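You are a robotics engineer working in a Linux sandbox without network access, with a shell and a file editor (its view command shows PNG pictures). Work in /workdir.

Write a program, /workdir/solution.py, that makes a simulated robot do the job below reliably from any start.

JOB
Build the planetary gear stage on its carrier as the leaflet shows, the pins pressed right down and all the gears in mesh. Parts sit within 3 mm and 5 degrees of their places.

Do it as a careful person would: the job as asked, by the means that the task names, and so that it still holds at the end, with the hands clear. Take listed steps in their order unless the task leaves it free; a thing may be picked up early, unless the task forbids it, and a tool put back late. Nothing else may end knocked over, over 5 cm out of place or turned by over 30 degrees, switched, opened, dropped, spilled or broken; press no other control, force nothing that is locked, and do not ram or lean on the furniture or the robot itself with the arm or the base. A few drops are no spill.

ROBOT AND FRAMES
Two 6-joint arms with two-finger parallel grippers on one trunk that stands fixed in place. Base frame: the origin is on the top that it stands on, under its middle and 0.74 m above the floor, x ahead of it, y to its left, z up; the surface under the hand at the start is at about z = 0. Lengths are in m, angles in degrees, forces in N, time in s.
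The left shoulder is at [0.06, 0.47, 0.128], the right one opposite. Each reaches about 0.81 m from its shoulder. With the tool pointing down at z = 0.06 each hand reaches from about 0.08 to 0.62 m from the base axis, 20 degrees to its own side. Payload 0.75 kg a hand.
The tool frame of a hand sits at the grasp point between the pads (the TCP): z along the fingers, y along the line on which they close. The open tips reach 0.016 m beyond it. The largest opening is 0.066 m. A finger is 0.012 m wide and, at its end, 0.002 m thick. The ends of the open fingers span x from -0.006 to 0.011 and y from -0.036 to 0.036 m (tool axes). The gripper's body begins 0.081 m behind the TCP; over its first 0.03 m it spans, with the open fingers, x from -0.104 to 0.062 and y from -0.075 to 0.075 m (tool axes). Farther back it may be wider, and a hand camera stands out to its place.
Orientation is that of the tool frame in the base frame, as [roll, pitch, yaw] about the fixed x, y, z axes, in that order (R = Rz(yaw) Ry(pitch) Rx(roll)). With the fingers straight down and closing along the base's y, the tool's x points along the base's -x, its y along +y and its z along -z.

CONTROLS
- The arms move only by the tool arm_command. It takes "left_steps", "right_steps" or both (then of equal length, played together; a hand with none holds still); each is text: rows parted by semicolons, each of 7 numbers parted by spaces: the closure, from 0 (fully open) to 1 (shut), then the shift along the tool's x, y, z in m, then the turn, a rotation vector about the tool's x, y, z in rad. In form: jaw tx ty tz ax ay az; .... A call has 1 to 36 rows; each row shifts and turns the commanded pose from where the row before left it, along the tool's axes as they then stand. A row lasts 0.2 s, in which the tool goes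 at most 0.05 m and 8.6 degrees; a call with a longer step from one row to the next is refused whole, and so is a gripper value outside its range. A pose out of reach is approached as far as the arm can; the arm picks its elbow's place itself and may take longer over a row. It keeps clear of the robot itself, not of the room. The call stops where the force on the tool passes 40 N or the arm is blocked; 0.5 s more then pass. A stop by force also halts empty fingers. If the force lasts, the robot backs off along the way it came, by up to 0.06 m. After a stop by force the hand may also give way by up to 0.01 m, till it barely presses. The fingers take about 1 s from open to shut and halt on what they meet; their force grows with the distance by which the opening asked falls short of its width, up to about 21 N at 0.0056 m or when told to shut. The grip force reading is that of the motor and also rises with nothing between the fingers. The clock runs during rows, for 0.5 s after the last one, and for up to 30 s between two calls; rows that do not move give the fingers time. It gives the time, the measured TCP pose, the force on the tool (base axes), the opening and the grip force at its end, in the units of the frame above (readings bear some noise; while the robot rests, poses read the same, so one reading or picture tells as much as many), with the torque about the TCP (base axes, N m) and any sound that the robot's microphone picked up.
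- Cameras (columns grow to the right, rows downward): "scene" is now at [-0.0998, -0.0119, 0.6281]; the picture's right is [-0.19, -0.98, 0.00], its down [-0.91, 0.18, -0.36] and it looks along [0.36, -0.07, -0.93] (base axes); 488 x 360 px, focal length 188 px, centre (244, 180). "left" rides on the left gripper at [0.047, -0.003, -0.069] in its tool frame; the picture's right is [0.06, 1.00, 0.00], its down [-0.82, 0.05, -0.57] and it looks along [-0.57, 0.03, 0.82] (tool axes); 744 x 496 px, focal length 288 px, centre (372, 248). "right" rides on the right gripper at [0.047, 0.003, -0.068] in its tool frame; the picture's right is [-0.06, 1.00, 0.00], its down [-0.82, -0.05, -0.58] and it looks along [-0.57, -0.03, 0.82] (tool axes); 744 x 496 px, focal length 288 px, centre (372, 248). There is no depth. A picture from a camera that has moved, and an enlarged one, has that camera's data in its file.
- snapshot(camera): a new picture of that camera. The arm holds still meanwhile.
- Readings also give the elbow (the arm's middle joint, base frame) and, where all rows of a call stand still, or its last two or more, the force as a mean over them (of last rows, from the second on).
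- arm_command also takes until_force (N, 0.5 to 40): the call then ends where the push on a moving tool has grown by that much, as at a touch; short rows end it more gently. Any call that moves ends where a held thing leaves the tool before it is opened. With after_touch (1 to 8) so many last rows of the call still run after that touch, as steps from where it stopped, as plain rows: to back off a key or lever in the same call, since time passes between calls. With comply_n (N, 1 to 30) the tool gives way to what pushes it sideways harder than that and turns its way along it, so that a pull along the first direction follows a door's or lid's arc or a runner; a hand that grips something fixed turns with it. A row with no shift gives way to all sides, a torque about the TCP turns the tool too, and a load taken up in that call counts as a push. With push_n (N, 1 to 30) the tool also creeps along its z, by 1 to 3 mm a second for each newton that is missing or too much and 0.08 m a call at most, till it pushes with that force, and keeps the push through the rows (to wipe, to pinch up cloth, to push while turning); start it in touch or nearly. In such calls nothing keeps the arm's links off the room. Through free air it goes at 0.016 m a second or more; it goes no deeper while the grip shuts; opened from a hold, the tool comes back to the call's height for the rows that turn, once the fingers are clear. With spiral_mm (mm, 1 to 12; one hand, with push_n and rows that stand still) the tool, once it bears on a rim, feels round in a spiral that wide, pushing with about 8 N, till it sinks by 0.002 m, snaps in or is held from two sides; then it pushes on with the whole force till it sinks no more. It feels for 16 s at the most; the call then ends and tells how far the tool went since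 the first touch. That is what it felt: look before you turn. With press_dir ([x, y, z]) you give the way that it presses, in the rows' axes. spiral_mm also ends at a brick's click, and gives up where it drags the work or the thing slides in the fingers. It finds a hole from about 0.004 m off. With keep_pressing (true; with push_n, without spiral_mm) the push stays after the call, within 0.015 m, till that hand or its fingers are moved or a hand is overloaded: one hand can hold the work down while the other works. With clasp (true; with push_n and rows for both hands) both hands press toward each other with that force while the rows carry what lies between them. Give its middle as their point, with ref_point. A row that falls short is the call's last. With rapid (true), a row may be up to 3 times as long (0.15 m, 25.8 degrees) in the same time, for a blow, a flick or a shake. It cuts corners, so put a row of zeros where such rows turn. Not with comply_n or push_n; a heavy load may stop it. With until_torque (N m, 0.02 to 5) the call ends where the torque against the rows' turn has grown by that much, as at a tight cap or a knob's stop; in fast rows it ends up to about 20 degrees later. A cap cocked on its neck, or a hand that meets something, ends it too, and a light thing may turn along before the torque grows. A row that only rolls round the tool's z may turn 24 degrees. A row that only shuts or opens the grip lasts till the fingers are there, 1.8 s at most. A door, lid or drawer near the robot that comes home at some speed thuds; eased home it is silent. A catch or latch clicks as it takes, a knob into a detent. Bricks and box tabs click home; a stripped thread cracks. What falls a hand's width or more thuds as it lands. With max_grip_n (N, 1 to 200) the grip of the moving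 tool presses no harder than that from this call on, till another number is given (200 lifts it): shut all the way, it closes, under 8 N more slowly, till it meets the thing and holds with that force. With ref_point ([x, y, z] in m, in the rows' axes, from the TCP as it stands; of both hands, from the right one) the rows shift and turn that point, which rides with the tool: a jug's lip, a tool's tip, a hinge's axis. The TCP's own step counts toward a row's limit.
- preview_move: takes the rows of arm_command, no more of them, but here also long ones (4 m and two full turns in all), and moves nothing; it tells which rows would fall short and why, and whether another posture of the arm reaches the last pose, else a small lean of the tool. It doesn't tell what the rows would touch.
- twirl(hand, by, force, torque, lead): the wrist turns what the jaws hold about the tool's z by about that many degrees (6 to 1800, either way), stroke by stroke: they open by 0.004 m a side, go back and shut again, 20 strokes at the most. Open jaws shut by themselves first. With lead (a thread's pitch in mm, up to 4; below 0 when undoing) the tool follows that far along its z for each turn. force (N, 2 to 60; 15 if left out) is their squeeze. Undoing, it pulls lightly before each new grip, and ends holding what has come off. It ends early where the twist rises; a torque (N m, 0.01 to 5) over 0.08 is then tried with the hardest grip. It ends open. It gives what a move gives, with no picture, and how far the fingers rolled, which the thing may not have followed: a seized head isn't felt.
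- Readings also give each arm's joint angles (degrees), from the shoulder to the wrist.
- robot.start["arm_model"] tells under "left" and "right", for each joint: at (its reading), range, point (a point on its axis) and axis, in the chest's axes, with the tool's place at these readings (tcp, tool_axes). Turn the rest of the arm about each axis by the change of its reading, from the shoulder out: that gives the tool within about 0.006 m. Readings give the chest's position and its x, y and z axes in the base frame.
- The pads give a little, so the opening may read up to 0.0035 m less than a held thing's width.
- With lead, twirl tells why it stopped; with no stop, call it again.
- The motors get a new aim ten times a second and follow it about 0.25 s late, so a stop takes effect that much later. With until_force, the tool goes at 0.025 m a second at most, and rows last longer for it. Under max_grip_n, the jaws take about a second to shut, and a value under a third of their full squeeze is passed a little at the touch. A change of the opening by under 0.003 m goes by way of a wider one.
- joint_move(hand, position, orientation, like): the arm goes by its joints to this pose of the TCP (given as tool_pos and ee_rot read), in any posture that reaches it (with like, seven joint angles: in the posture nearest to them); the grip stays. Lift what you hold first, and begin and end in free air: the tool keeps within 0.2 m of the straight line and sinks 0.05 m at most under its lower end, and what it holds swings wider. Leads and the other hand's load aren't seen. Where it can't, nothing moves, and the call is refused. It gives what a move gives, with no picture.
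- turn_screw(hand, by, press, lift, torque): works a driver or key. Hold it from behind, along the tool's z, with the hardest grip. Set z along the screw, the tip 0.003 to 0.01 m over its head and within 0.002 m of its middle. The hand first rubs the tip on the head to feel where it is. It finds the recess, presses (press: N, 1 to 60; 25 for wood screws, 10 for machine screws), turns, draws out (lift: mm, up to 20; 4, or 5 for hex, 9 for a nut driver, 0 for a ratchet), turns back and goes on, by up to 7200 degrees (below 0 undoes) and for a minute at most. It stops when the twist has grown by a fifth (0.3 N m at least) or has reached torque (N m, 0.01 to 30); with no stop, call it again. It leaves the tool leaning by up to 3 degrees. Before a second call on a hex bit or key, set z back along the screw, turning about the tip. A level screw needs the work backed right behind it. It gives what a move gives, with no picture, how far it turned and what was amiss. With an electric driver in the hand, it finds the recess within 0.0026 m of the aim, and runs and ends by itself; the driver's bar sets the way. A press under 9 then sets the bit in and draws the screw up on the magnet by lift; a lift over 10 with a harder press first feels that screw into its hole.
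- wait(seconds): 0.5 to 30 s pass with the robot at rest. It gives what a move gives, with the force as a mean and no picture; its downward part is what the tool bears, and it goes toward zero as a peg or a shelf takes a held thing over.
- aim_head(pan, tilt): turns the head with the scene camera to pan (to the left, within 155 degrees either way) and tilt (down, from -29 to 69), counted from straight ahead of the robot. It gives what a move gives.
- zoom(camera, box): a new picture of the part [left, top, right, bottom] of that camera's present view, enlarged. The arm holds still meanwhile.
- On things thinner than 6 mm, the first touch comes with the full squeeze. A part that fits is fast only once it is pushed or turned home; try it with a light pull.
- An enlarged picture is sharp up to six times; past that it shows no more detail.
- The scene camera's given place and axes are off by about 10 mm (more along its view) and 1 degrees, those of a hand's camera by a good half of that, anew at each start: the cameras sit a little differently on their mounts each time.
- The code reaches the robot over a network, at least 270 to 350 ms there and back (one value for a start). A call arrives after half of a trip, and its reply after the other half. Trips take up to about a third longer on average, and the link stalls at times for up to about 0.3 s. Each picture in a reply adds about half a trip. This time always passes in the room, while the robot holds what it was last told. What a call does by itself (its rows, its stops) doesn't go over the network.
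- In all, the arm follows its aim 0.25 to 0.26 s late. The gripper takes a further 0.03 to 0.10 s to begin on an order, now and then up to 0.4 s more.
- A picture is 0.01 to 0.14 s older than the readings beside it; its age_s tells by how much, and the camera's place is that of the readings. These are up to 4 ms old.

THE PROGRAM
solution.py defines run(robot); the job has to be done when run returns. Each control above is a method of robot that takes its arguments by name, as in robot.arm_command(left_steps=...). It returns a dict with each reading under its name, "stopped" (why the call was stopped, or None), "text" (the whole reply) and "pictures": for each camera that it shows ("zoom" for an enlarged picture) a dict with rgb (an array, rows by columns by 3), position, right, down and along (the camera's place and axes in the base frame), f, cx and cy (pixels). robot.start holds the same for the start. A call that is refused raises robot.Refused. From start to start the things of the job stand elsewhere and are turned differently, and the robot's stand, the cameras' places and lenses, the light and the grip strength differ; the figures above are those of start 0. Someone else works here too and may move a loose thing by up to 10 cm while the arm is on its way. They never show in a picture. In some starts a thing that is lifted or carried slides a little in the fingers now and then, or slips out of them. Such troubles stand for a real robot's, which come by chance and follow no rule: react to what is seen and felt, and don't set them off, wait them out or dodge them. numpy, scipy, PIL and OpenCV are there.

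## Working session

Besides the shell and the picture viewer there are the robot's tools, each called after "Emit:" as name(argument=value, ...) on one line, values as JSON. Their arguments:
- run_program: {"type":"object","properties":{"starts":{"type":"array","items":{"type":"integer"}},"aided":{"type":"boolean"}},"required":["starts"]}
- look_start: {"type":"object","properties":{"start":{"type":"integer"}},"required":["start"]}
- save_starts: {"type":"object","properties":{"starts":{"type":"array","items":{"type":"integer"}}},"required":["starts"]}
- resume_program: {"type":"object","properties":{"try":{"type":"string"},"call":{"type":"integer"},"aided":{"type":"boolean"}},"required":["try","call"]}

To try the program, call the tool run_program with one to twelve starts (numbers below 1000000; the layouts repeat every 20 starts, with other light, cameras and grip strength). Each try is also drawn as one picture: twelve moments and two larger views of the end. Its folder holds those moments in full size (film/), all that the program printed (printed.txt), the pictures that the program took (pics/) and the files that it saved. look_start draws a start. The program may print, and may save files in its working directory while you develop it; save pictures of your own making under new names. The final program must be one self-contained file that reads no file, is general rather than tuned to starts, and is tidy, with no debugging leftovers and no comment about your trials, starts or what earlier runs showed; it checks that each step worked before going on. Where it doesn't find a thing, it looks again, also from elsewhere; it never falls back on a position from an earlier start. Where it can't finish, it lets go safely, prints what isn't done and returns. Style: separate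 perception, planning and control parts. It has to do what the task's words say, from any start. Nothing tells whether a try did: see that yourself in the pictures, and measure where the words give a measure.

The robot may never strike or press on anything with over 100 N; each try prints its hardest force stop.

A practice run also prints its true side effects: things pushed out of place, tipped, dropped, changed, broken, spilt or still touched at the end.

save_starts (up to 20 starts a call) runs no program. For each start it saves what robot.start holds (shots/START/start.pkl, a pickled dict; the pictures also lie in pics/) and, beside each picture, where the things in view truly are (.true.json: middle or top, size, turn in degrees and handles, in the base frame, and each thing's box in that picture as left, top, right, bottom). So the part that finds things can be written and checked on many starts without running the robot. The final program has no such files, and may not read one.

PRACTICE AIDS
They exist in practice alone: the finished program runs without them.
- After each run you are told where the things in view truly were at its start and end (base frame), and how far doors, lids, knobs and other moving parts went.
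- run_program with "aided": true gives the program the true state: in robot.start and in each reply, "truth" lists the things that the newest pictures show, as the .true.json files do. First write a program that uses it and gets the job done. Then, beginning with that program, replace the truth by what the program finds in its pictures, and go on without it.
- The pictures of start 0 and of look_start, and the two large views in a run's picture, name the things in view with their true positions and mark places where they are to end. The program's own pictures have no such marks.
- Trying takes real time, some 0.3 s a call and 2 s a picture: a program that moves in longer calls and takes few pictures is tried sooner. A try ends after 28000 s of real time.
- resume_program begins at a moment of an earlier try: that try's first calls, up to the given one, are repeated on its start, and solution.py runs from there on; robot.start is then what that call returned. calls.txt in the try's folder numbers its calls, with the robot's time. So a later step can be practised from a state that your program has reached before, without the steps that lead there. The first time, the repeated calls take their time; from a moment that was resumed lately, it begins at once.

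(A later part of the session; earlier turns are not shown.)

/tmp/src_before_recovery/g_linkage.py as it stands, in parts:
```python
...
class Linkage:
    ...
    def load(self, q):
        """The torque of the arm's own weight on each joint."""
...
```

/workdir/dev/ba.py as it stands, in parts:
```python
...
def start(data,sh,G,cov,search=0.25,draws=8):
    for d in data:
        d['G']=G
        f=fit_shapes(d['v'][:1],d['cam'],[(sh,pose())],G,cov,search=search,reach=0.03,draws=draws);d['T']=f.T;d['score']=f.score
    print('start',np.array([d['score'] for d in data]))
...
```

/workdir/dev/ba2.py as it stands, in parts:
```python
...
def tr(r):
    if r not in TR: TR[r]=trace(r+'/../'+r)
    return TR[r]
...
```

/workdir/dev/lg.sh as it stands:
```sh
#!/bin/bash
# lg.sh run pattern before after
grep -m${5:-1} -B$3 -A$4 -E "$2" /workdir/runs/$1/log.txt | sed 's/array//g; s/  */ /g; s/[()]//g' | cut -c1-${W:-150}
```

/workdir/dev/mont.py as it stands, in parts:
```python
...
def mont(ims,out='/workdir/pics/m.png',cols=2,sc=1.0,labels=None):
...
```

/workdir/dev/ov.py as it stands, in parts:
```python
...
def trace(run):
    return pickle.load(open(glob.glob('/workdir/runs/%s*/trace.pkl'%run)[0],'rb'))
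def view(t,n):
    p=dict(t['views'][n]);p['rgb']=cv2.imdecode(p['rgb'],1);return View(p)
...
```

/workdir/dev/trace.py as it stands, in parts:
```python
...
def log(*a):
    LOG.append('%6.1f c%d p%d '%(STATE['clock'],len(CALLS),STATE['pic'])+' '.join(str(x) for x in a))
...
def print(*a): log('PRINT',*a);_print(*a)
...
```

Emit:
run_program(starts=[100,101,102,104,105,107], aided=true)

```text
start 100: the program ran to its end; ended at 3162 s after 821 calls; force stops 0; side effects: none; picture: runs/018_start100/film.png
truly, at the start (base frame, m): flanged bronze bush middle [0.077, 0.088, 0.008], turned -70.0 degrees; planet gear middle [0.039, -0.145, 0.007], turned -62.0 degrees; flanged bronze bush middle [0.029, 0.171, 0.008], turned -88.0 degrees; planet gear middle [0.108, -0.314, 0.007], turned -75.0 degrees; flanged bronze bush middle [-0.023, 0.223, 0.008], turned -67.0 degrees; planet gear middle [-0.022, -0.289, 0.007], turned -106.0 degrees; sun gear shaft middle [0.215, -0.389, 0.036], turned -90.0 degrees; carrier plate middle [0.176, 0.289, 0.01], turned -45.0 degrees; ring gear middle [0.248, 0.102, 0.007], turned -102.0 degrees; planet pin middle [0.215, -0.251, 0.024], turned -90.0 degrees; planet pin middle [0.215, -0.293, 0.024], turned -90.0 degrees; planet pin middle [0.215, -0.335, 0.024], turned -90.0 degrees; steel parts dish middle [0.495, 0.43, 0.021], turned -90.0 degrees; paint brush middle [0.515, -0.51, 0.008], turned -76.0 degrees
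truly, at the end (base frame, m): planet gear middle [0.133, -0.078, 0.035], turned -64.0 degrees; planet gear middle [0.134, -0.022, 0.035], turned -63.0 degrees; planet gear middle [0.183, -0.05, 0.035], turned -141.0 degrees; sun gear shaft middle [0.15, -0.05, 0.046], turned -58.0 degrees; carrier plate middle [0.158, -0.05, 0.053], turned -90.0 degrees; ring gear middle [0.15, -0.049, 0.037], turned -54.0 degrees; planet pin middle [0.134, -0.079, 0.034], turned -60.0 degrees; planet pin middle [0.133, -0.021, 0.034], turned -63.0 degrees; planet pin middle [0.183, -0.05, 0.034], turned -53.0 degrees; steel parts dish middle [0.495, 0.43, 0.021], turned -90.0 degrees; paint brush middle [0.515, -0.51, 0.008], turned -76.0 degrees
{1: 0.88, 7: 0.25, 9: 0.3, 10: 0.72, 11: 0.44}
Trying again: the right arm was stopped on its way.
Trying again: the right arm was stopped on its way.
Trying again: the ring isn't where it was.
Trying again: the left arm was stopped on its way.
Trying again: the right arm was stopped on its way.
Looking elsewhere: the right arm was stopped on its way.
Looking elsewhere: the right arm was stopped on its way.
Trying again: the sun isn't where it was.
Trying again: the sun isn't where it was.
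Trying again: the sun isn't where it was.
Looking elsewhere: the right arm was stopped on its way.
Looking elsewhere: the right arm was stopped on its way.
Trying again: the sun isn't where it was.
Looking elsewhere: the right arm was stopped on its way.
Looking elsewhere: the right arm was stopped on its way.
Trying again: the sun isn't where it was.
Looking elsewhere: the right arm was stopped on its way.
Looking elsewhere: the right arm was stopped on its way.
Trying again: the left arm was stopped on its way.
The gear stage is built.
real 4259

start 101: the program ran to its end; ended at 3925 s after 756 calls; force stops 0; side effects: none; picture: runs/018_start101/film.png
truly, at the start (base frame, m): flanged bronze bush middle [0.014, 0.125, 0.008], turned -90.0 degrees; planet gear middle [0.013, -0.097, 0.007], turned -74.0 degrees; flanged bronze bush middle [-0.035, 0.134, 0.008], turned -53.0 degrees; planet gear middle [0.155, -0.215, 0.007], turned -91.0 degrees; flanged bronze bush middle [0.02, 0.169, 0.008], turned -110.0 degrees; planet gear middle [0.09, -0.25, 0.007], turned -43.0 degrees; sun gear shaft middle [0.215, -0.389, 0.036], turned -90.0 degrees; carrier plate middle [0.219, 0.238, 0.01], turned -95.0 degrees; ring gear middle [0.227, 0.1, 0.007], turned -101.0 degrees; steel parts dish middle [0.495, 0.43, 0.021], turned -90.0 degrees; paint brush middle [0.515, -0.51, 0.008], turned -76.0 degrees
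truly, at the end (base frame, m): flanged bronze bush middle [0.133, -0.022, 0.034], turned -38.0 degrees; planet gear middle [0.013, -0.097, 0.007], turned -74.0 degrees; flanged bronze bush middle [0.183, -0.05, 0.034], turned -15.0 degrees; planet gear middle [0.155, -0.215, 0.007], turned -91.0 degrees; planet gear middle [0.09, -0.25, 0.007], turned -43.0 degrees; sun gear shaft middle [0.215, -0.389, 0.036], turned -90.0 degrees; carrier plate middle [0.219, 0.238, 0.01], turned -95.0 degrees; ring gear middle [0.227, 0.1, 0.007], turned -101.0 degrees; planet pin middle [0.133, -0.079, 0.035], turned -68.0 degrees; planet pin middle [0.133, -0.022, 0.035], turned 83.0 degrees; planet pin middle [0.183, -0.05, 0.035], turned -60.0 degrees; steel parts dish middle [0.495, 0.43, 0.021], turned -90.0 degrees; paint brush middle [0.515, -0.51, 0.008], turned -76.0 degrees
{1: 0.56, 3: 0.72, 9: 0.55, 10: 0.27}
Trying again: the right arm was stopped on its way.
Trying again: the left arm was stopped on its way.
Trying again: the bush isn't where it was.
Trying again: neither arm can take hold of the bush.
Trying again: neither arm can take hold of the bush.
Trying again: neither arm can take hold of the bush.
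Trying again: neither arm can take hold of the bush.
Trying again: neither arm can take hold of the bush.
Trying again: neither arm can take hold of the bush.
Trying again: the bush isn't where it was.
Trying again: neither arm can take hold of the bush.
Trying again: neither arm can take hold of the bush.
Trying again: neither arm can take hold of the bush.
Trying again: no loose bush is found.
Trying again: neither arm can take hold of the bush.
Trying again: no loose bush is found.
Giving up: the bush couldn't be fitted.
Not fitted: bush, planet, planet, planet, ring, sun, plate.
real 5619

start 102: the program ran to its end; ended at 1596 s after 370 calls; force stops 4, the hardest at 52 N; side effects: none; picture: runs/018_start102/film.png
truly, at the start (base frame, m): flanged bronze bush middle [0.023, 0.172, 0.008], turned -128.0 degrees; planet gear middle [0.006, -0.119, 0.007], turned -59.0 degrees; flanged bronze bush middle [-0.023, 0.192, 0.008], turned -84.0 degrees; planet gear middle [0.102, -0.194, 0.007], turned -117.0 degrees; flanged bronze bush middle [0.082, 0.266, 0.008], turned -89.0 degrees; planet gear middle [0.081, -0.312, 0.007], turned -53.0 degrees; sun gear shaft middle [0.215, -0.289, 0.036], turned -90.0 degrees; carrier plate middle [0.262, 0.368, 0.01], turned -98.0 degrees; ring gear middle [0.199, 0.219, 0.007], turned -119.0 degrees; planet pin middle [0.215, -0.193, 0.024], turned -90.0 degrees; steel parts dish middle [0.495, 0.53, 0.021], turned -90.0 degrees; paint brush middle [0.515, -0.41, 0.008], turned -76.0 degrees; gear stage leaflet middle [0.458, 0.144, 0.133], turned -84.0 degrees
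truly, at the end (base frame, m): flanged bronze bush middle [0.023, 0.172, 0.008], turned -128.0 degrees; planet gear middle [0.006, -0.119, 0.007], turned -59.0 degrees; flanged bronze bush middle [-0.023, 0.192, 0.008], turned -84.0 degrees; planet gear middle [0.102, -0.194, 0.007], turned -117.0 degrees; flanged bronze bush middle [0.082, 0.266, 0.008], turned -89.0 degrees; planet gear middle [0.081, -0.312, 0.007], turned -53.0 degrees; sun gear shaft middle [0.215, -0.289, 0.036], turned -90.0 degrees; carrier plate middle [0.262, 0.368, 0.01], turned -98.0 degrees; ring gear middle [0.199, 0.219, 0.007], turned -119.0 degrees; planet pin middle [0.132, 0.018, 0.032], turned -131.0 degrees; planet pin middle [0.133, 0.078, 0.034], turned -60.0 degrees; planet pin middle [0.183, 0.049, 0.035], turned -70.0 degrees; steel parts dish middle [0.495, 0.53, 0.021], turned -90.0 degrees; paint brush middle [0.515, -0.41, 0.008], turned -76.0 degrees; gear stage leaflet middle [0.458, 0.144, 0.133], turned -84.0 degrees
{2: 0.83, 3: 0.89, 8: 0.76, 10: 0.33, 11: 0.35}
Trying again: the right arm was stopped on its way.
Trying again: the pin wasn't picked up.
Looking elsewhere: the right arm was stopped on its way.
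Trying again: the right arm was stopped on its way.
Trying again: the right arm was stopped on its way.
Setting the pin down on the spot: the right arm was stopped on its way.
Trying again: the pin wasn't picked up.
Looking elsewhere: the right arm was stopped on its way.
Trying again: the hand was stopped on its way to the pin.
Trying again: neither arm can take hold of the pin.
Trying again: the pin isn't where it was.
Giving up: the pin couldn't be fitted.
Not fitted: pin, bush, bush, bush, planet, planet, planet, ring, sun, plate.
real 2130

start 104: the program ran to its end; ended at 1031 s after 458 calls; force stops 0; side effects: none; picture: runs/018_start104/film.png
truly, at the start (base frame, m): flanged bronze bush middle [0.001, 0.098, 0.008], turned -115.0 degrees; planet gear middle [0.014, -0.101, 0.007], turned -83.0 degrees; flanged bronze bush middle [0.094, 0.188, 0.008], turned -67.0 degrees; planet gear middle [0.107, -0.226, 0.007], turned -62.0 degrees; flanged bronze bush middle [0.14, 0.273, 0.008], turned -107.0 degrees; planet gear middle [-0.008, -0.26, 0.007], turned -45.0 degrees; sun gear shaft middle [0.215, -0.389, 0.036], turned -90.0 degrees; carrier plate middle [0.314, 0.284, 0.01], turned -57.0 degrees; ring gear middle [0.225, 0.104, 0.007], turned -115.0 degrees; planet pin middle [0.215, -0.251, 0.024], turned -90.0 degrees; planet pin middle [0.215, -0.293, 0.024], turned -90.0 degrees; planet pin middle [0.215, -0.335, 0.024], turned -90.0 degrees; steel parts dish middle [0.495, 0.43, 0.021], turned -90.0 degrees; paint brush middle [0.515, -0.51, 0.008], turned -76.0 degrees; gear stage leaflet middle [0.462, -0.118, 0.133], turned -78.0 degrees
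truly, at the end (base frame, m): planet gear middle [0.134, -0.079, 0.035], turned -69.0 degrees; flanged bronze bush middle [0.133, -0.021, 0.034], turned -68.0 degrees; planet gear middle [0.183, -0.05, 0.035], turned -66.0 degrees; flanged bronze bush middle [0.183, -0.05, 0.034], turned -114.0 degrees; planet gear middle [0.133, -0.021, 0.035], turned -47.0 degrees; sun gear shaft middle [0.15, -0.05, 0.046], turned -50.0 degrees; carrier plate middle [0.158, -0.05, 0.053], turned -90.0 degrees; ring gear middle [0.15, -0.05, 0.035], turned -98.0 degrees; planet pin middle [0.134, -0.079, 0.034], turned -63.0 degrees; planet pin middle [0.133, -0.021, 0.035], turned -107.0 degrees; planet pin middle [0.183, -0.05, 0.034], turned -52.0 degrees; steel parts dish middle [0.495, 0.43, 0.021], turned -90.0 degrees; paint brush middle [0.515, -0.51, 0.008], turned -76.0 degrees; gear stage leaflet middle [0.462, -0.118, 0.133], turned -78.0 degrees
{1: 0.36, 6: 0.53, 9: 0.59, 11: 0.67}
Trying again: the right arm was stopped on its way.
Trying again: the right arm was stopped on its way.
Trying again: the left arm was stopped on its way.
Trying again: the left arm was stopped on its way.
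The gear stage is built.
real 1375

start 105: the program ran to its end; ended at 1735 s after 384 calls; force stops 0; side effects: none; picture: runs/018_start105/film.png
truly, at the start (base frame, m): flanged bronze bush middle [0.044, 0.186, 0.008], turned -124.0 degrees; planet gear middle [0.165, -0.06, 0.007], turned -60.0 degrees; flanged bronze bush middle [-0.026, 0.187, 0.008], turned -103.0 degrees; planet gear middle [0.042, -0.186, 0.007], turned -81.0 degrees; flanged bronze bush middle [0.041, 0.309, 0.008], turned -124.0 degrees; planet gear middle [0.129, -0.314, 0.007], turned -112.0 degrees; sun gear shaft middle [0.215, -0.289, 0.036], turned -90.0 degrees; carrier plate middle [0.188, 0.379, 0.01], turned -99.0 degrees; ring gear middle [0.198, 0.245, 0.007], turned -84.0 degrees; steel parts dish middle [0.495, 0.53, 0.021], turned -90.0 degrees; paint brush middle [0.515, -0.41, 0.008], turned -76.0 degrees
truly, at the end (base frame, m): flanged bronze bush middle [0.044, 0.186, 0.008], turned -124.0 degrees; planet gear middle [0.165, -0.06, 0.007], turned -60.0 degrees; flanged bronze bush middle [-0.026, 0.187, 0.008], turned -103.0 degrees; planet gear middle [0.042, -0.186, 0.007], turned -81.0 degrees; flanged bronze bush middle [0.041, 0.309, 0.008], turned -124.0 degrees; planet gear middle [0.129, -0.314, 0.007], turned -112.0 degrees; sun gear shaft middle [0.215, -0.289, 0.036], turned -90.0 degrees; carrier plate middle [0.188, 0.379, 0.01], turned -99.0 degrees; ring gear middle [0.198, 0.245, 0.007], turned -84.0 degrees; planet pin middle [0.334, 0.0, 0.02], turned 178.0 degrees; planet pin middle [0.133, 0.079, 0.034], turned -30.0 degrees; planet pin middle [0.183, 0.05, 0.035], turned -74.0 degrees; steel parts dish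 middle [0.495, 0.53, 0.021], turned -90.0 degrees; paint brush middle [0.515, -0.41, 0.008], turned -76.0 degrees
{2: 0.34, 5: 0.39, 9: 0.66, 11: 0.29}
Trying again: the right arm was stopped on its way.
Trying again: the right arm was stopped on its way.
Trying again: the right arm was stopped on its way.
Trying again: the pin isn't where it was.
Trying again: the pin isn't where it was.
Looking elsewhere: the right arm was stopped on its way.
Trying again: the pin isn't where it was.
Looking elsewhere: the right arm was stopped on its way.
Trying again: the pin isn't where it was.
Trying again: the pin isn't where it was.
Giving up: the pin couldn't be fitted.
Not fitted: pin, bush, bush, bush, planet, planet, planet, ring, sun, plate.
real 2303

start 107: the program ran to its end; ended at 2019 s after 514 calls; force stops 1, the hardest at 42 N; side effects: none; picture: runs/018_start107/film.png
truly, at the start (base frame, m): flanged bronze bush middle [0.1, 0.144, 0.008], turned -95.0 degrees; planet gear middle [0.135, -0.174, 0.007], turned -86.0 degrees; flanged bronze bush middle [0.023, 0.096, 0.008], turned -66.0 degrees; planet gear middle [0.014, -0.239, 0.007], turned -97.0 degrees; flanged bronze bush middle [0.065, 0.288, 0.008], turned -109.0 degrees; planet gear middle [0.01, -0.318, 0.007], turned -88.0 degrees; sun gear shaft middle [0.215, -0.389, 0.036], turned -90.0 degrees; carrier plate middle [0.218, 0.34, 0.01], turned -47.0 degrees; ring gear middle [0.217, 0.159, 0.007], turned -81.0 degrees; planet pin middle [0.215, -0.251, 0.024], turned -90.0 degrees; planet pin middle [0.215, -0.293, 0.024], turned -90.0 degrees; planet pin middle [0.215, -0.335, 0.024], turned -90.0 degrees; gear stage leaflet middle [0.465, 0.016, 0.133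], turned -100.0 degrees; paint brush middle [0.515, -0.51, 0.008], turned -76.0 degrees
truly, at the end (base frame, m): flanged bronze bush middle [0.133, -0.021, 0.034], turned -94.0 degrees; planet gear middle [0.135, -0.174, 0.007], turned -86.0 degrees; flanged bronze bush middle [0.114, -0.068, 0.034], turned 138.0 degrees; planet gear middle [0.014, -0.239, 0.007], turned -97.0 degrees; flanged bronze bush middle [0.183, -0.049, 0.034], turned -93.0 degrees; planet gear middle [0.01, -0.318, 0.007], turned -88.0 degrees; sun gear shaft middle [0.215, -0.389, 0.036], turned -90.0 degrees; carrier plate middle [0.218, 0.34, 0.01], turned -47.0 degrees; ring gear middle [0.217, 0.159, 0.007], turned -81.0 degrees; planet pin middle [0.134, -0.079, 0.034], turned 180.0 degrees; planet pin middle [0.133, -0.021, 0.035], turned -51.0 degrees; planet pin middle [0.183, -0.049, 0.034], turned -49.0 degrees; steel parts dish middle [0.495, 0.43, 0.021], turned -90.0 degrees; paint brush middle [0.515, -0.51, 0.008], turned -76.0 degrees
{2: 0.46, 5: 0.85, 6: 0.27, 9: 0.57, 10: 0.77}
Trying again: the right arm was stopped on its way.
Trying again: the left arm was stopped on its way.
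Trying again: the bush wasn't picked up.
Trying again: the bush wasn't picked up.
Trying again: the bush wasn't picked up.
Trying again: the bush isn't where it was.
Looking elsewhere: the right arm was stopped on its way.
Trying again: the bush wasn't picked up.
Trying again: the bush wasn't picked up.
Trying again: the bush wasn't picked up.
Giving up: the bush couldn't be fitted.
Not fitted: bush, planet, planet, planet, ring, sun, plate.
real 3152
```

```bash
cd /workdir; cat > dev/ev.sh <<'EOF'
#!/bin/bash
# ev.sh run from_call to_call [extra pattern]
awk -v a=$2 -v b=$3 '{c=substr($2,2)+0; if(c>=a&&c<=b) print}' /workdir/runs/$1/log.txt | grep -E "PRACTICE|STOPPED|TROUBLE|look_for ->|pick '|pick ->|set_down|strange|inspect|press|TEXT${4:+|$4}" | grep -v -E "install TROUBLE|step TROUBLE" | sed 's/array//g; s/  */ /g; s/[()]//g; s/flanged bronze //g; s/planet pin/pin/g; s/^ *[0-9.]* //' | cut -c1-${W:-170}
EOF
chmod +x dev/ev.sh; dev/ev.sh 018_start102 60 400
```

```text
c60 p20 TEXT ['heard: snap']
c65 p21 inspect -> True, [ 0.2 , -0.09, -1.27, -0.25, -0.26, -0. ]
c73 p23 pick -> [ 0.24 0. -0.82 0.09 -0.02 -0.11]
c73 p23 PRACTICE DROP pin 0.83
c74 p23 STOPPED practice drop: the held thing left the tool
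c74 p23 travel TROUBLE the right arm was stopped on its way
c99 p35 look_for -> 'nothing', ['pin', [0.132, 0.018, 0.032], 90, [0.024, 0.04], 'pin', [0.133, 0.078, 0.034], 1, [0.014, 0.054], 'pin', [0.183, 0.049, 0.035], 3, [0.015,
c109 p42 strange_spots -> [[0.245, 0.36], [-0.106, -0.383], [0.074, 0.252]]
c114 p44 look_for -> 'nothing', ['carrier plate', [0.262, 0.368, 0.01], 0, [0.0, 0.02]]
c122 p46 look_for -> 'nothing', []
c130 p48 look_for -> 'nothing', ['bush', [0.082, 0.266, 0.008], 0, [0.0, 0.017]]
c135 p50 look_for -> '0.03', [92.38, 42.83, 26.63], 'lean 81', []
c148 p52 pick TROUBLE the pin wasn't picked up
c153 p54 look_for -> '0.04', [85.8 , 58.39, 21.73], 'lean 3', []
c163 p61 strange_spots -> [[-0.137, -0.149], [0.245, 0.36], [-0.1, -0.38], [0.074, 0.252], [-0.096, -0.414], [-0.09, -0.315], [0.201, -0.118], [-0.09, -0.22]]
c169 p63 look_for -> 'nothing', []
c177 p65 look_for -> 'nothing', ['carrier plate', [0.262, 0.368, 0.01], 0, [0.0, 0.02]]
c185 p67 look_for -> 'nothing', []
c193 p69 look_for -> 'nothing', ['bush', [0.082, 0.266, 0.008], 0, [0.0, 0.017]]
c203 p70 TEXT ["right hand out of reach, approached as far as the arm can: row 17 row 17: the arm would meet the robot's body; short by 0.005 m and 3.0 degrees"]
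c203 p70 travel TROUBLE the right arm was stopped on its way
c203 p70 look_for TROUBLE the right arm was stopped on its way
c211 p72 look_for -> '0.01', [87.23, 56.32, 20.57], 'lean 10', []
c225 p74 pick -> [ 1.77 0. 9.59 -0.26 0.19 -0.27]
c226 p74 STOPPED stopped in row 4 right hand: the force on the tool passed its limit at 52 N the readings are from after the stop; the commanded pose is now the measured 
c226 p74 travel TROUBLE the right arm was stopped on its way
c228 p74 STOPPED stopped in row 4 right hand: the force on the tool passed its limit at 48 N the readings are from after the stop; the commanded pose is now the measured 
c228 p74 travel TROUBLE the right arm was stopped on its way
c229 p74 set_down pin
c230 p74 STOPPED stopped in row 3 right hand: the force on the tool passed its limit at 51 N the readings are from after the stop; the commanded pose is now the measured 
c230 p74 travel TROUBLE the right arm was stopped on its way
c234 p74 set_down -> [83.54, 47.06, 4.66], 1.74365901530881
c246 p76 pick TROUBLE the pin wasn't picked up
c251 p78 look_for -> 'nothing', ['pin', [0.132, 0.018, 0.032], 90, [0.024, 0.04], 'pin', [0.133, 0.078, 0.034], 1, [0.014, 0.054]]
c261 p85 strange_spots -> [[-0.141, -0.13], [0.244, 0.36], [-0.105, -0.38], [-0.092, -0.414], [0.074, 0.252], [-0.09, -0.311], [-0.054, -0.414], [0.198, -0.119]]
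c267 p87 look_for -> 'nothing', []
c275 p89 look_for -> 'nothing', ['carrier plate', [0.262, 0.368, 0.01], 0, [0.0, 0.02]]
c283 p91 look_for -> 'nothing', []
c290 p92 TEXT ["right hand out of reach, approached as far as the arm can: row 17 row 17: the arm would meet the robot's body; short by 0.006 m and 3.0 degrees"]
c290 p92 travel TROUBLE the right arm was stopped on its way
c290 p92 look_for TROUBLE the right arm was stopped on its way
c298 p94 look_for -> 'nothing', ['bush', [0.082, 0.266, 0.008], 0, [0.0, 0.017]]
c303 p96 look_for -> '0.01', [94.97, 57.06, 21.35], 'lean 89', []
c307 p97 STOPPED stopped in row 6 left hand: the force on the tool passed its limit at 42 N the readings are from after the stop; the commanded pose is now the measured o
c307 p97 pick TROUBLE the hand was stopped on its way to the pin
c313 p99 look_for -> 'nothing', ['pin', [0.132, 0.018, 0.032], 90, [0.024, 0.04], 'pin', [0.133, 0.078, 0.034], 1, [0.014, 0.054]]
c323 p106 strange_spots -> [[-0.144, -0.142], [0.245, 0.361], [-0.105, -0.378], [-0.094, -0.217], [0.073, 0.253], [-0.085, -0.414], [-0.058, -0.414]]
c329 p108 look_for -> 'nothing', []
c337 p110 look_for -> 'nothing', ['carrier plate', [0.262, 0.368, 0.01], 0, [0.0, 0.02]]
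c345 p112 look_for -> 'nothing', []
c350 p114 look_for -> 'nothing', []
c358 p116 look_for -> 'nothing', ['bush', [0.082, 0.266, 0.008], 0, [0.0, 0.017]]
c363 p118 look_for -> '0.01', [88.76, 57.34, 20.25], 'lean 5', []
c368 p120 pick TROUBLE the pin isn't where it was
```

```bash
cd /workdir; dev/ev.sh 018_start105 70 400
```

```text
c76 p24 pick -> [-0.06 0. -0.67 0.24 -0.05 0.23]
c76 p24 PRACTICE DROP pin 0.34
c77 p24 STOPPED practice drop: the held thing left the tool
c77 p24 travel TROUBLE the right arm was stopped on its way
c97 p33 look_for -> '0.15', [207.58, -81.37, 7.86], 'lean 91', ['pin', [0.208, -0.082, 0.006], 90, [-0.002, 0.014]]
c105 p35 pick -> [-0.48 0. 0.92 -0.33 -0.28 0.25]
c105 p35 set_down pin
c116 p36 set_down -> [339.66, 5.64, 2.81], 1.7550445764472904
c117 p36 TEXT ["right hand out of reach, approached as far as the arm can: row 3 row 3: the arm can't take that pose from this posture; short by 0.006 m and 1.0 degrees"]
c117 p36 travel TROUBLE the right arm was stopped on its way
c118 p36 TEXT ["right hand out of reach, approached as far as the arm can: row 2 row 2: the arm can't take that pose from this posture; short by 0.007 m and 2.0 degrees"]
c118 p36 travel TROUBLE the right arm was stopped on its way
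c132 p40 pick TROUBLE the pin isn't where it was
c139 p42 look_for -> '0.08', [333.13, -0.47, 20.41], 'lean 0', ['pin', [0.334, 0.0, 0.02], 180, [0.0, 0.04]]
c149 p49 strange_spots -> [[0.173, 0.369], [-0.106, -0.384], [0.034, 0.294], [0.351, 0.001]]
c155 p51 look_for -> 'nothing', ['carrier plate', [0.188, 0.379, 0.01], 0, [0.0, 0.02]]
c163 p53 look_for -> 'nothing', []
c172 p55 look_for -> 'nothing', ['bush', [0.041, 0.309, 0.008], 0, [0.0, 0.017]]
c177 p57 look_for -> '0.04', [333.35, -0.52, 19.7 ], 'lean 0', ['pin', [0.334, 0.0, 0.02], 180, [0.0, 0.04]]
c182 p59 look_for -> '0.00', [90.41, 44.54, 42.2 ], 'lean 80', []
c188 p60 pick TROUBLE the pin isn't where it was
c193 p62 look_for -> '0.01', [333.47, -2.37, 20.6 ], 'lean 2', ['pin', [0.334, 0.0, 0.02], 180, [0.0, 0.04]]
c203 p69 strange_spots -> [[0.173, 0.37], [-0.099, -0.382], [0.035, 0.295], [0.35, 0.0], [-0.097, -0.414], [0.199, -0.119], [-0.09, -0.309], [-0.084, -0.414], [0.22, -0.1
c209 p71 look_for -> 'nothing', ['carrier plate', [0.188, 0.379, 0.01], 0, [0.0, 0.02]]
c217 p73 look_for -> 'nothing', []
c226 p75 look_for -> 'nothing', ['bush', [0.041, 0.309, 0.008], 0, [0.0, 0.017]]
c231 p77 look_for -> '0.04', [333.3 , -0.6 , 20.08], 'lean 0', ['pin', [0.334, 0.0, 0.02], 180, [0.0, 0.04]]
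c241 p78 TEXT ["right hand out of reach, approached as far as the arm can: row 15 row 15: the arm would meet the robot's body; short by 0.004 m and 2.0 degrees"]
c241 p78 travel TROUBLE the right arm was stopped on its way
c241 p78 look_for TROUBLE the right arm was stopped on its way
c249 p80 look_for -> 'nothing', ['pin', [0.133, 0.079, 0.034], 0, [0.014, 0.054], 'pin', [0.183, 0.05, 0.035], 1, [0.014, 0.055]]
c255 p81 pick TROUBLE the pin isn't where it was
c261 p83 look_for -> '0.05', [333.68, -2.07, 19.81], 'lean 1', ['pin', [0.334, 0.0, 0.02], 180, [0.0, 0.04]]
c271 p90 strange_spots -> [[0.173, 0.369], [-0.104, -0.382], [-0.092, -0.318], [-0.094, -0.414], [0.351, -0.001], [0.035, 0.294], [0.199, -0.119], [0.22, -0.119]]
c277 p92 look_for -> 'nothing', ['carrier plate', [0.188, 0.379, 0.01], 0, [0.0, 0.02]]
c285 p94 look_for -> 'nothing', []
c290 p96 look_for -> 'nothing', []
c298 p97 TEXT ["right hand out of reach, approached as far as the arm can: row 16 row 16: the arm would meet the robot's body; short by 0.007 m and 4.0 degrees"]
c298 p97 travel TROUBLE the right arm was stopped on its way
c298 p97 look_for TROUBLE the right arm was stopped on its way
c305 p99 look_for -> '0.06', [333.52, -2.54, 19.63], 'lean 1', ['pin', [0.334, 0.0, 0.02], 180, [0.0, 0.04]]
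c312 p101 look_for -> '0.00', [90.42, 44.5 , 41.47], 'lean 80', []
c318 p102 pick TROUBLE the pin isn't where it was
c323 p104 look_for -> '0.05', [333.51, -2.28, 19.94], 'lean 0', ['pin', [0.334, 0.0, 0.02], 180, [0.0, 0.04]]
c333 p111 strange_spots -> [[0.173, 0.37], [-0.105, -0.379], [0.035, 0.294], [0.351, -0.001], [0.037, 0.172], [0.198, -0.118], [0.22, -0.118]]
c339 p113 look_for -> '0.03', [173.16, 376.07, 24.45], 'lean 16', ['carrier plate', [0.188, 0.379, 0.01], 0, [0.0, 0.02]]
c347 p115 look_for -> 'nothing', []
c356 p117 look_for -> 'nothing', ['bush', [0.041, 0.309, 0.008], 0, [0.0, 0.017]]
c364 p119 look_for -> '0.02', [333.47, -2.48, 20.3 ], 'lean 2', ['pin', [0.334, 0.0, 0.02], 180, [0.0, 0.04]]
c371 p121 look_for -> 'nothing', ['bush', [0.044, 0.186, 0.008], 0, [0.0, 0.017], 'bush', [-0.026, 0.187, 0.008], 0, [0.0, 0.017]]
c376 p123 look_for -> 'nothing', ['pin', [0.133, 0.079, 0.034], 0, [0.014, 0.054], 'pin', [0.183, 0.05, 0.035], 1, [0.014, 0.055]]
c382 p124 pick TROUBLE the pin isn't where it was
```

```bash
cd /workdir; W=150 dev/ev.sh 018_start101 120 420 | grep -v "nothing" ; echo; W=150 dev/ev.sh 018_start107 170 420 | grep -v nothing
```

```text
c120 p43 set_down -> [ 271.68, -248.07, 0.58], 0.5184803791526189
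c128 p45 pick -> [ 0.47 0. 0.04 -0.17 0.04 0.19]
c138 p47 TEXT ['heard: snap']
c143 p48 inspect -> True, [ 0.03, 0.12, -0.03, 0.15, -0.16, -0. ]
c151 p50 pick -> [ 0.5 0. 0.09 -0.02 -0.3 -0.08]
c161 p52 TEXT ['heard: snap']
c166 p53 inspect -> True, [ 0.07, 0.09, 0.06, 0.14, 0.24, -0. ]
c176 p55 pick -> [ 0.26 0. 0.06 0.21 -0.39 0.05]
c176 p55 PRACTICE DROP bush 0.72
c178 p55 STOPPED practice drop: the held thing left the tool
c178 p55 travel TROUBLE the left arm was stopped on its way
c208 p71 strange_spots -> [[-0.129, -0.227], [0.201, 0.232], [0.371, 0.169], [-0.099, -0.394], [0.349, 0.06], [-0.076, -0.414], [0.352, -0.001], [0.36
c252 p83 look_for -> '0.01', [180.13, 1.03, 26.43], 'lean 59', []
c257 p84 pick TROUBLE the bush isn't where it was
c272 p93 strange_spots -> [[-0.132, -0.29], [0.201, 0.232], [0.371, 0.17], [-0.1, -0.389], [0.349, 0.06], [-0.072, -0.414], [0.35, -0.021], [0.197, -0
c308 p103 look_for -> '0.21', [353.16, 64.92, 10.31], 'lean 103', ['bush', [0.355, 0.06, 0.01], 102, [-0.005, 0.025]]
c313 p105 look_for -> '0.19', [353.15, 65.24, 10.25], 'lean 103', ['bush', [0.355, 0.06, 0.01], 102, [-0.005, 0.025]]
c329 p114 strange_spots -> [[0.201, 0.232], [0.371, 0.171], [0.349, 0.061], [-0.1, -0.398], [0.35, -0.023], [-0.064, -0.414], [0.197, -0.217], [0.352,
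c378 p128 pick -> [-0.1 0. -0.49 -0.39 -0.57 0.1 ]
c395 p132 inspect -> True, [ 0.19, -0.46, -0.87, -1.43, 0.29, 0. ]
c401 p134 look_for -> '0.21', [353.26, 63.8 , 10.02], 'lean 103', ['bush', [0.355, 0.06, 0.01], 102, [-0.005, 0.025]]
c417 p143 strange_spots -> [[0.202, 0.232], [0.34, -0.136], [0.373, 0.181], [0.349, 0.06], [-0.074, -0.414], [-0.092, -0.397], [0.199, -0.217], [0.348

c171 p48 inspect -> True, [ 0.16, 0.21, -0.45, -1.09, 0.05, -0. ]
c179 p50 pick -> [ 0.34 0. -0.23 0.18 -0.13 0.13]
c191 p53 inspect -> True, [-0.27, 0.23, -0.45, -1.01, -0. , 0. ]
c200 p55 pick -> [-0.11 0. 0.37 0.08 0.14 0.21]
c200 p55 PRACTICE DROP bush 0.85
c202 p55 STOPPED practice drop: the held thing left the tool
c202 p55 travel TROUBLE the left arm was stopped on its way
c221 p64 look_for -> '0.02', [ 87.03, -51.8 , 29.96], 'lean 62', []
c231 p71 strange_spots -> [[0.198, 0.32], [0.234, 0.351], [-0.097, -0.399]]
c265 p81 STOPPED stopped in row 6 right hand: the held thing left the tool; the commanded pose is now the measured one
c265 p81 TEXT ['stopped in row 6 right hand: the held thing left the tool; the commanded pose is now the measured one']
c268 p81 pick TROUBLE the bush wasn't picked up
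c273 p83 look_for -> '0.11', [ 86.67, -52.29, 30.91], 'lean 64', []
c286 p85 pick TROUBLE the bush wasn't picked up
c301 p94 strange_spots -> [[-0.151, -0.121], [0.198, 0.32], [-0.106, -0.397], [0.234, 0.352], [-0.102, -0.19], [0.196, -0.216]]
c344 p106 look_for -> '0.01', [ 179.44, -103.86, 25.05], 'lean 94', []
c357 p108 pick TROUBLE the bush wasn't picked up
c362 p110 look_for -> '0.00', [ 136.23, -173.6 , 12.61], 'lean 38', ['planet gear', [0.135, -0.174, 0.007], 0, [0.0, 0.014]]
c372 p117 strange_spots -> [[0.198, 0.32], [-0.17, -0.126], [-0.107, -0.393], [0.233, 0.352], [0.196, -0.216]]
c413 p130 pick TROUBLE the bush isn't where it was
```

```bash
cd /workdir; W=150 dev/ev.sh 018_start100 250 830 | grep -v -E "nothing|travel TROUBLE|look_for TROUBLE|STOPPED practice"
```

```text
c257 p73 pick -> [-0.1 0. -0.13 -0.16 -0.52 0.04]
c270 p76 inspect -> True, [ 0.01, -0.1 , -0.8 , 0.34, 0.14, -0. ]
c281 p78 pick -> [-1.29 0. -1.09 -0.31 -0.21 -0.31]
c302 p83 inspect -> True, [ 0.12, -0.21, -1.26, -0.44, -0.22, -0. ]
c309 p85 pick TROUBLE the ring isn't where it was
c324 p94 strange_spots -> [[0.163, 0.275], [-0.117, -0.402], [-0.095, -0.414], [-0.063, -0.414], [0.199, -0.216], [0.219, -0.216], [-0.05, -0.414], [-
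c332 p96 pick -> [ 0.53 0. -0.24 -0.19 0.15 0.03]
c332 p96 PRACTICE DROP ring 0.3
c355 p105 pick -> [ 0.75 0. -0.2 -0.21 -0.47 0.29]
c372 p109 inspect -> True, [-0.37, 0.02, 1.4 , 0.21, 3.35, 0. ]
c383 p111 pick -> [-1.47 0. -0.48 -0.19 -0.79 0.11]
c383 p111 PRACTICE DROP sun 0.72
c413 p127 strange_spots -> [[0.162, 0.274], [0.219, -0.156], [-0.101, -0.414], [-0.043, -0.414], [-0.078, -0.034]]
c425 p131 look_for -> '0.02', [ 214.11, -156.2 , 25.11], 'lean 42', ['sun gear shaft', [0.215, -0.156, 0.024], 45, [-0.014, 0.061]]
c433 p132 TEXT ["right hand out of reach, approached as far as the arm can: row 19 row 19: the arm would meet the robot's body; short by 0.005 m and 3
c443 p133 TEXT ["right hand out of reach, approached as far as the arm can: row 32 row 32: the arm would meet the robot's body; short by 0.005 m and 0
c458 p138 pick TROUBLE the sun isn't where it was
c463 p140 look_for -> '0.03', [ 214.21, -155.66, 23.54], 'lean 44', ['sun gear shaft', [0.215, -0.156, 0.024], 45, [-0.014, 0.061]]
c473 p147 strange_spots -> [[0.163, 0.275], [0.219, -0.156], [-0.075, -0.414], [0.219, -0.217], [0.199, -0.216]]
c485 p151 look_for -> '0.03', [ 214.36, -155.2 , 23.49], 'lean 45', ['sun gear shaft', [0.215, -0.156, 0.024], 45, [-0.014, 0.061]]
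c510 p160 pick TROUBLE the sun isn't where it was
c515 p162 look_for -> '0.03', [ 214.18, -155.31, 23.57], 'lean 45', ['sun gear shaft', [0.215, -0.156, 0.024], 45, [-0.014, 0.061]]
c525 p169 strange_spots -> [[0.156, 0.27], [0.219, -0.156], [-0.072, -0.414], [0.19, 0.303], [0.198, -0.216]]
c537 p173 look_for -> '0.03', [ 214.11, -155.82, 24.5 ], 'lean 43', ['sun gear shaft', [0.215, -0.156, 0.024], 45, [-0.014, 0.061]]
c566 p182 pick TROUBLE the sun isn't where it was
c571 p184 look_for -> '0.04', [ 214.01, -155.78, 24.06], 'lean 43', ['sun gear shaft', [0.215, -0.156, 0.024], 45, [-0.014, 0.061]]
c581 p191 strange_spots -> [[0.162, 0.276], [0.22, -0.155], [-0.102, -0.414], [-0.078, -0.414], [-0.047, -0.414], [-0.151, -0.461]]
c593 p195 look_for -> '0.05', [ 214.32, -155.64, 23.51], 'lean 44', ['sun gear shaft', [0.215, -0.156, 0.024], 45, [-0.014, 0.061]]
c601 p196 TEXT ["right hand out of reach, approached as far as the arm can: row 19 row 19: the arm would meet the robot's body; short by 0.006 m and 3
c617 p199 TEXT ["right hand out of reach, approached as far as the arm can: row 18 row 18: the arm would meet the robot's body; short by 0.005 m and 4
c627 p202 pick TROUBLE the sun isn't where it was
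c632 p204 look_for -> '0.03', [ 214.17, -155.34, 23.89], 'lean 45', ['sun gear shaft', [0.215, -0.156, 0.024], 45, [-0.014, 0.061]]
c642 p211 strange_spots -> [[0.162, 0.274], [0.219, -0.156], [-0.055, -0.414], [-0.097, -0.414], [-0.077, -0.034], [0.219, -0.217]]
c654 p215 look_for -> '0.01', [ 214.09, -155.38, 23.8 ], 'lean 45', ['sun gear shaft', [0.215, -0.156, 0.024], 45, [-0.014, 0.061]]
c662 p216 TEXT ["right hand out of reach, approached as far as the arm can: row 19 row 19: the arm would meet the robot's body; short by 0.007 m and 4
c672 p217 TEXT ["right hand out of reach, approached as far as the arm can: row 19 row 19: the arm would meet the robot's body; short by 0.004 m and 3
c684 p221 look_for -> '0.01', [173.37, 5.59, 18.48], 'lean 50', []
c689 p223 pick TROUBLE the sun isn't where it was
c694 p225 look_for -> '0.03', [ 213.87, -155.81, 24.29], 'lean 43', ['sun gear shaft', [0.215, -0.156, 0.024], 45, [-0.014, 0.061]]
c704 p232 strange_spots -> [[0.163, 0.276], [0.219, -0.156], [-0.092, -0.414], [0.199, -0.216], [-0.056, -0.414], [-0.038, -0.414], [0.22, -0.216]]
c716 p236 look_for -> '0.03', [ 214.26, -155.28, 23.62], 'lean 45', ['sun gear shaft', [0.215, -0.156, 0.024], 45, [-0.014, 0.061]]
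c724 p237 TEXT ["right hand out of reach, approached as far as the arm can: row 21 row 21: the arm would meet the robot's body; short by 0.005 m and 3
c739 p240 TEXT ["right hand out of reach, approached as far as the arm can: row 19 row 19: the arm would meet the robot's body; short by 0.006 m and 4
c756 p244 pick -> [-0.6 0. 0.46 -0.14 0.17 0.05]
c772 p248 inspect -> True, [-0.05, -0.28, -0.25, 0.18, 0.12, -0. ]
c782 p250 pick -> [-0.4 0. 0.73 0.04 -0.25 -0.27]
c782 p250 PRACTICE DROP plate 0.44
c805 p259 pick -> [ 0.48 0. -0.8 0.02 -0.37 -0.11]
c819 p262 inspect -> True, [ 0.12, -0.55, -1.55, -0.62, -0.36, 0.22]
```

```bash
cd /workdir/dev; cat > q14.py <<'EOF'
from ba2 import *
for p in sorted(glob.glob('/workdir/runs/*/trace.pkl')):
    r=p.split('/')[-2]
    if r<'011': continue
    t=pickle.load(open(p,'rb'));C=t['calls']
    for i,(n,k,rep) in enumerate(C):
        s=rep.get('stopped') or ''
        if 'left the tool' in s and 'practice' not in s:
            h='left' if 'left_steps' in k else 'right'
            print(r,i+1,s[:40],'rows',len(k[h+'_steps'].split(';')))
            for j in range(i-3,i+1):
                x=C[j][2];print('   ',C[j][0],x.get('clock'),x.get(h+'_tool_pos'),x.get(h+'_gripper_width'),x.get('heard'))
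EOF
python3 q14.py; ls ../runs | wc -l; ls ../runs | cut -c1-3 | uniq -c | tail -9 | tr '\n' ' '
```

```text
013_start6 170 stopped in row 16 (right hand): the held rows 20
    arm_command 375.9 [-0.0424, -0.255, 0.0195] 0.0585 None
    arm_command 377.6 [-0.0426, -0.2551, 0.019] 0.0381 None
    arm_command 379.8 [-0.0419, -0.2563, 0.0438] 0.0381 None
    arm_command 384.0 [0.1141, -0.063, 0.0825] 0.0 None
015_start132 326 stopped in row 16 (left hand): the held  rows 22
    arm_command 733.7 [0.1882, 0.3183, 0.0243] 0.0478 None
    arm_command 735.4 [0.1888, 0.3179, 0.0249] 0.0272 None
    arm_command 737.4 [0.1888, 0.3176, 0.05] 0.0272 None
    arm_command 741.6 [0.2196, 0.2237, 0.0839] 0.0 None
018_start107 265 stopped in row 6 (right hand): the held  rows 6
    arm_command 778.6 [0.089, -0.0486, 0.0516] 0.0372 None
    arm_command 779.9 [0.0891, -0.0485, 0.0518] 0.0372 None
    arm_command 781.5 [0.092, -0.0486, 0.049] 0.0191 None
    arm_command 783.7 [0.0914, -0.051, 0.0686] 0.0 None
018_start107 490 stopped in row 6 (right hand): the held  rows 6
    arm_command 1959.2 [0.0922, -0.0503, 0.0523] 0.0374 None
    arm_command 1960.5 [0.0922, -0.0503, 0.0523] 0.0374 None
    arm_command 1962.1 [0.0922, -0.0504, 0.0495] 0.0191 None
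    arm_command 1964.2 [0.0909, -0.0517, 0.0697] 0.0 None
62
     10 009       1 010       2 011       4 012       4 013      12 015       3 016       2 017       6 018 
```

```bash
cd /workdir/dev; cat > q12.py <<'EOF'
from ba2 import *
ims=[];lab=[]
for r,ks in (('018_start102',[0]),('018_start107',[1]),('018_start105',[1]),('018_start100',[2])):
    t=tr(r)
    for k in ks:
        s=t['seeks'][k]
        for v in (s['view']-1,s['view']): ims.append(view(t,v).rgb);lab.append(f"{r} {s['kind']} v{v}")
mont(ims,cols=2,labels=lab,sc=0.8)
EOF
python3 q12.py
```

```text
(no output)
```

View /workdir/pics/m.png

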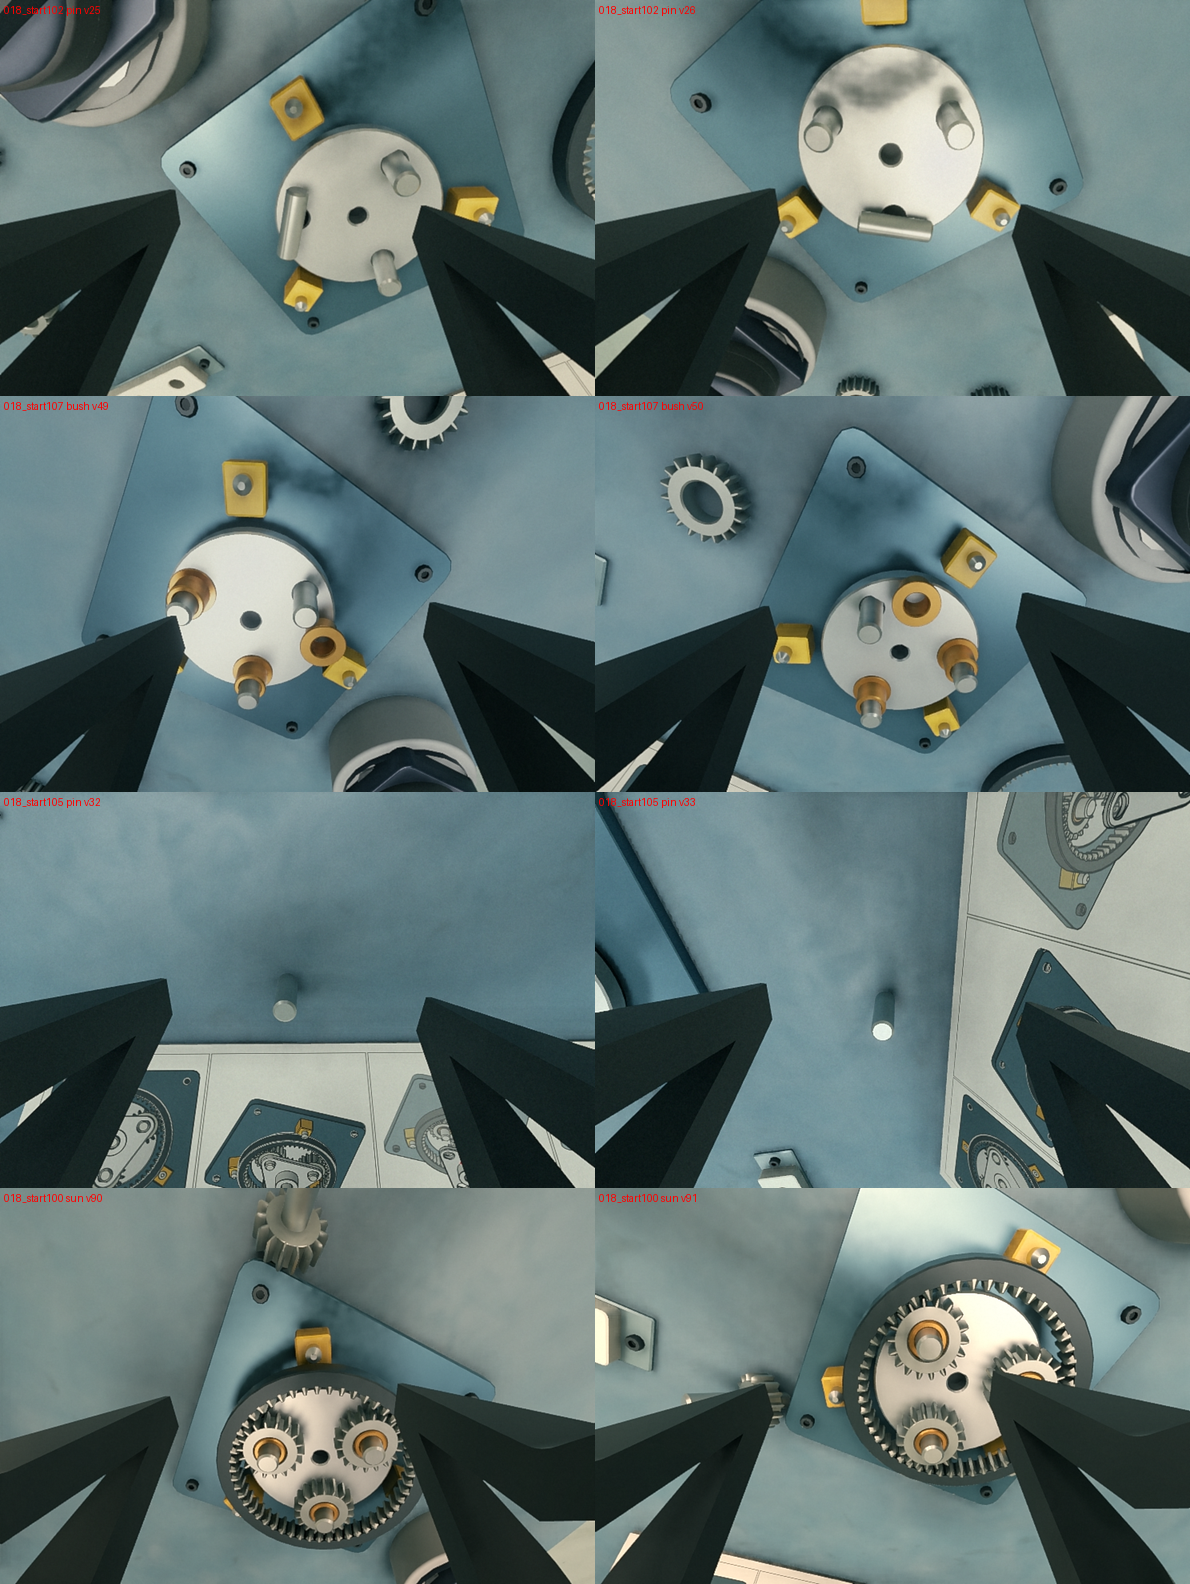

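```bash
cd /workdir; W=170 dev/lg.sh 018_start105 "set_down ->" 9 3; W=150 dev/lg.sh 018_start100 "inspect -> .True, array..-0.37" 26 2 | grep -v -E "tooth|fit#"; cd dev; cat > q12.py <<'EOF'
from ba2 import *
t=tr('018_start105')
for i in range(115,119):
    n,k,r=t['calls'][i];print(i+1,r.get('right_tool_pos'),r.get('right_ee_rot'),r.get('right_joint angles'))
st=pickle.load(open('/workdir/shots/0/start.pkl','rb'));print(st['arm_model']['right']['range'],st['arm_model']['right']['at'])
EOF
python3 q12.py
```

```text
 249.8 c108 p36 fit#112 v27 pin 0.62 n79 [-0.79 -0.01 1.06 0.05 -0.56 -0. ]
 249.8 c108 p36 fit#113 v27 pin 0.61 n79 [ 0.01 -0. -0. -0.01 -0.03 -0. ]
 249.8 c108 p36 _sight_grip -> 'foot', [338.99, 1.05, 35.37], 'lean 3.7'
 256.6 c110 p36 lower -> True, [-1.73, -0.95, -3.53, -0.23, 0.19, 0.44], [-0.3, -1.6, 1.3]
 258.1 c111 p36 lower -> True, [-1.38, -0.17, -2.08, -0.15, -0.07, 0.45], [-3.3, -5. , 2.6]
 259.6 c112 p36 lower -> True, [-0.85, 1.03, 2.13, 0.13, -0.18, 0.21], [-1.6, -4.5, 6.3]
 261.4 c113 p36 lower -> True, [-0.03, 3. , 5.64, 0.97, -0.52, 0.63], [-1.9, -0.6, 10. ]
 264.4 c115 p36 set_fingers -> 32.0 -> 31.6
 266.7 c116 p36 release -> [339.66, 5.64, 2.81], 'lean 1.8'
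 266.7 c116 p36 set_down -> [339.66, 5.64, 2.81], 1.7550445764472904
 269.1 c117 p36 TEXT ["right hand out of reach, approached as far as the arm can: row 3 row 3: the arm can't take that pose from this posture; short by 0.006 m and 1.0 de
 269.1 c117 p36 travel TROUBLE the right arm was stopped on its way
 269.1 c117 p36 install TROUBLE the right arm was stopped on its way
 821.5 c364 p108 _sight_grip -> 'foot', [150.01, -50.49, 44.44], 'lean 0.7'
 821.5 c364 p108 turn_to_mesh -> -0.1
 821.5 c364 p108 poise -> True, [-0.5 , -0.05, -0. , 0.31, 0.1 , -0.06], 'h 3.2', {'tries': 0}
 827.7 c365 p108 dip -> True, [-0.39, 0.47, 3.53, -0.14, 0.18, 0.05], [-0.5, 3.8, -0.4]
 832.7 c366 p108 wriggle -> True, [-1.41, 1.22, 8.57, 0.3 , 0.57, 0.14], [-0.8, 0.8, -2.7]
 834.5 c367 p108 lower -> True, [-0.16, -0.11, 0.55, -0.22, 0.18, 0.12], [ 0.7, -3. , 3.8]
 837.1 c369 p108 set_fingers -> 18.5 -> 18.7
 839.1 c370 p108 release -> [148.66, -49.65, 29.28], 'lean 0.4'
 840.5 c371 p108 set_fingers -> 42.5 -> 42.7
 840.5 c372 p109 inspect -> True, [-0.37, 0.02, 1.4 , 0.21, 3.35, 0. ]
 840.5 c372 p109 step -> 'TRUTH', [149.32, -49.93, 28. ], ['ring gear', [0.15, -0.049, 0.037], 3, [0.025, 0.049]]
 840.5 c372 p109 CKPT 10 call 372
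116 [0.3148, -0.013, 0.0593] [179.1, 50.2, -122.0] [61.6, 18.6, 0.0, 114.8, -151.9, 4.0, 154.2]
117 [0.3148, -0.0104, 0.0942] [179.2, 52.1, -121.0] [61.4, 14.5, 0.0, 113.8, -111.7, 1.1, 113.2]
118 [0.3202, -0.0052, 0.1321] [178.9, 56.2, -121.7] [61.3, 11.4, 0.0, 112.4, -87.4, 1.4, 89.0]
119 [0.1978, -0.2011, 0.3427] [179.2, 5.8, -118.5] [62.4, -10.9, 0.0, 79.9, 0.8, 105.2, 1.0]
[[-175.0, 175.0], [-104.0, 70.0], [0.0, 0.0], [2.0, 178.0], [-175.0, 175.0], [-105.0, 126.0], [-175.0, 175.0]] [6.22, -6.56, 0.0, 88.94, 0.09, 98.45, 6.09]
```

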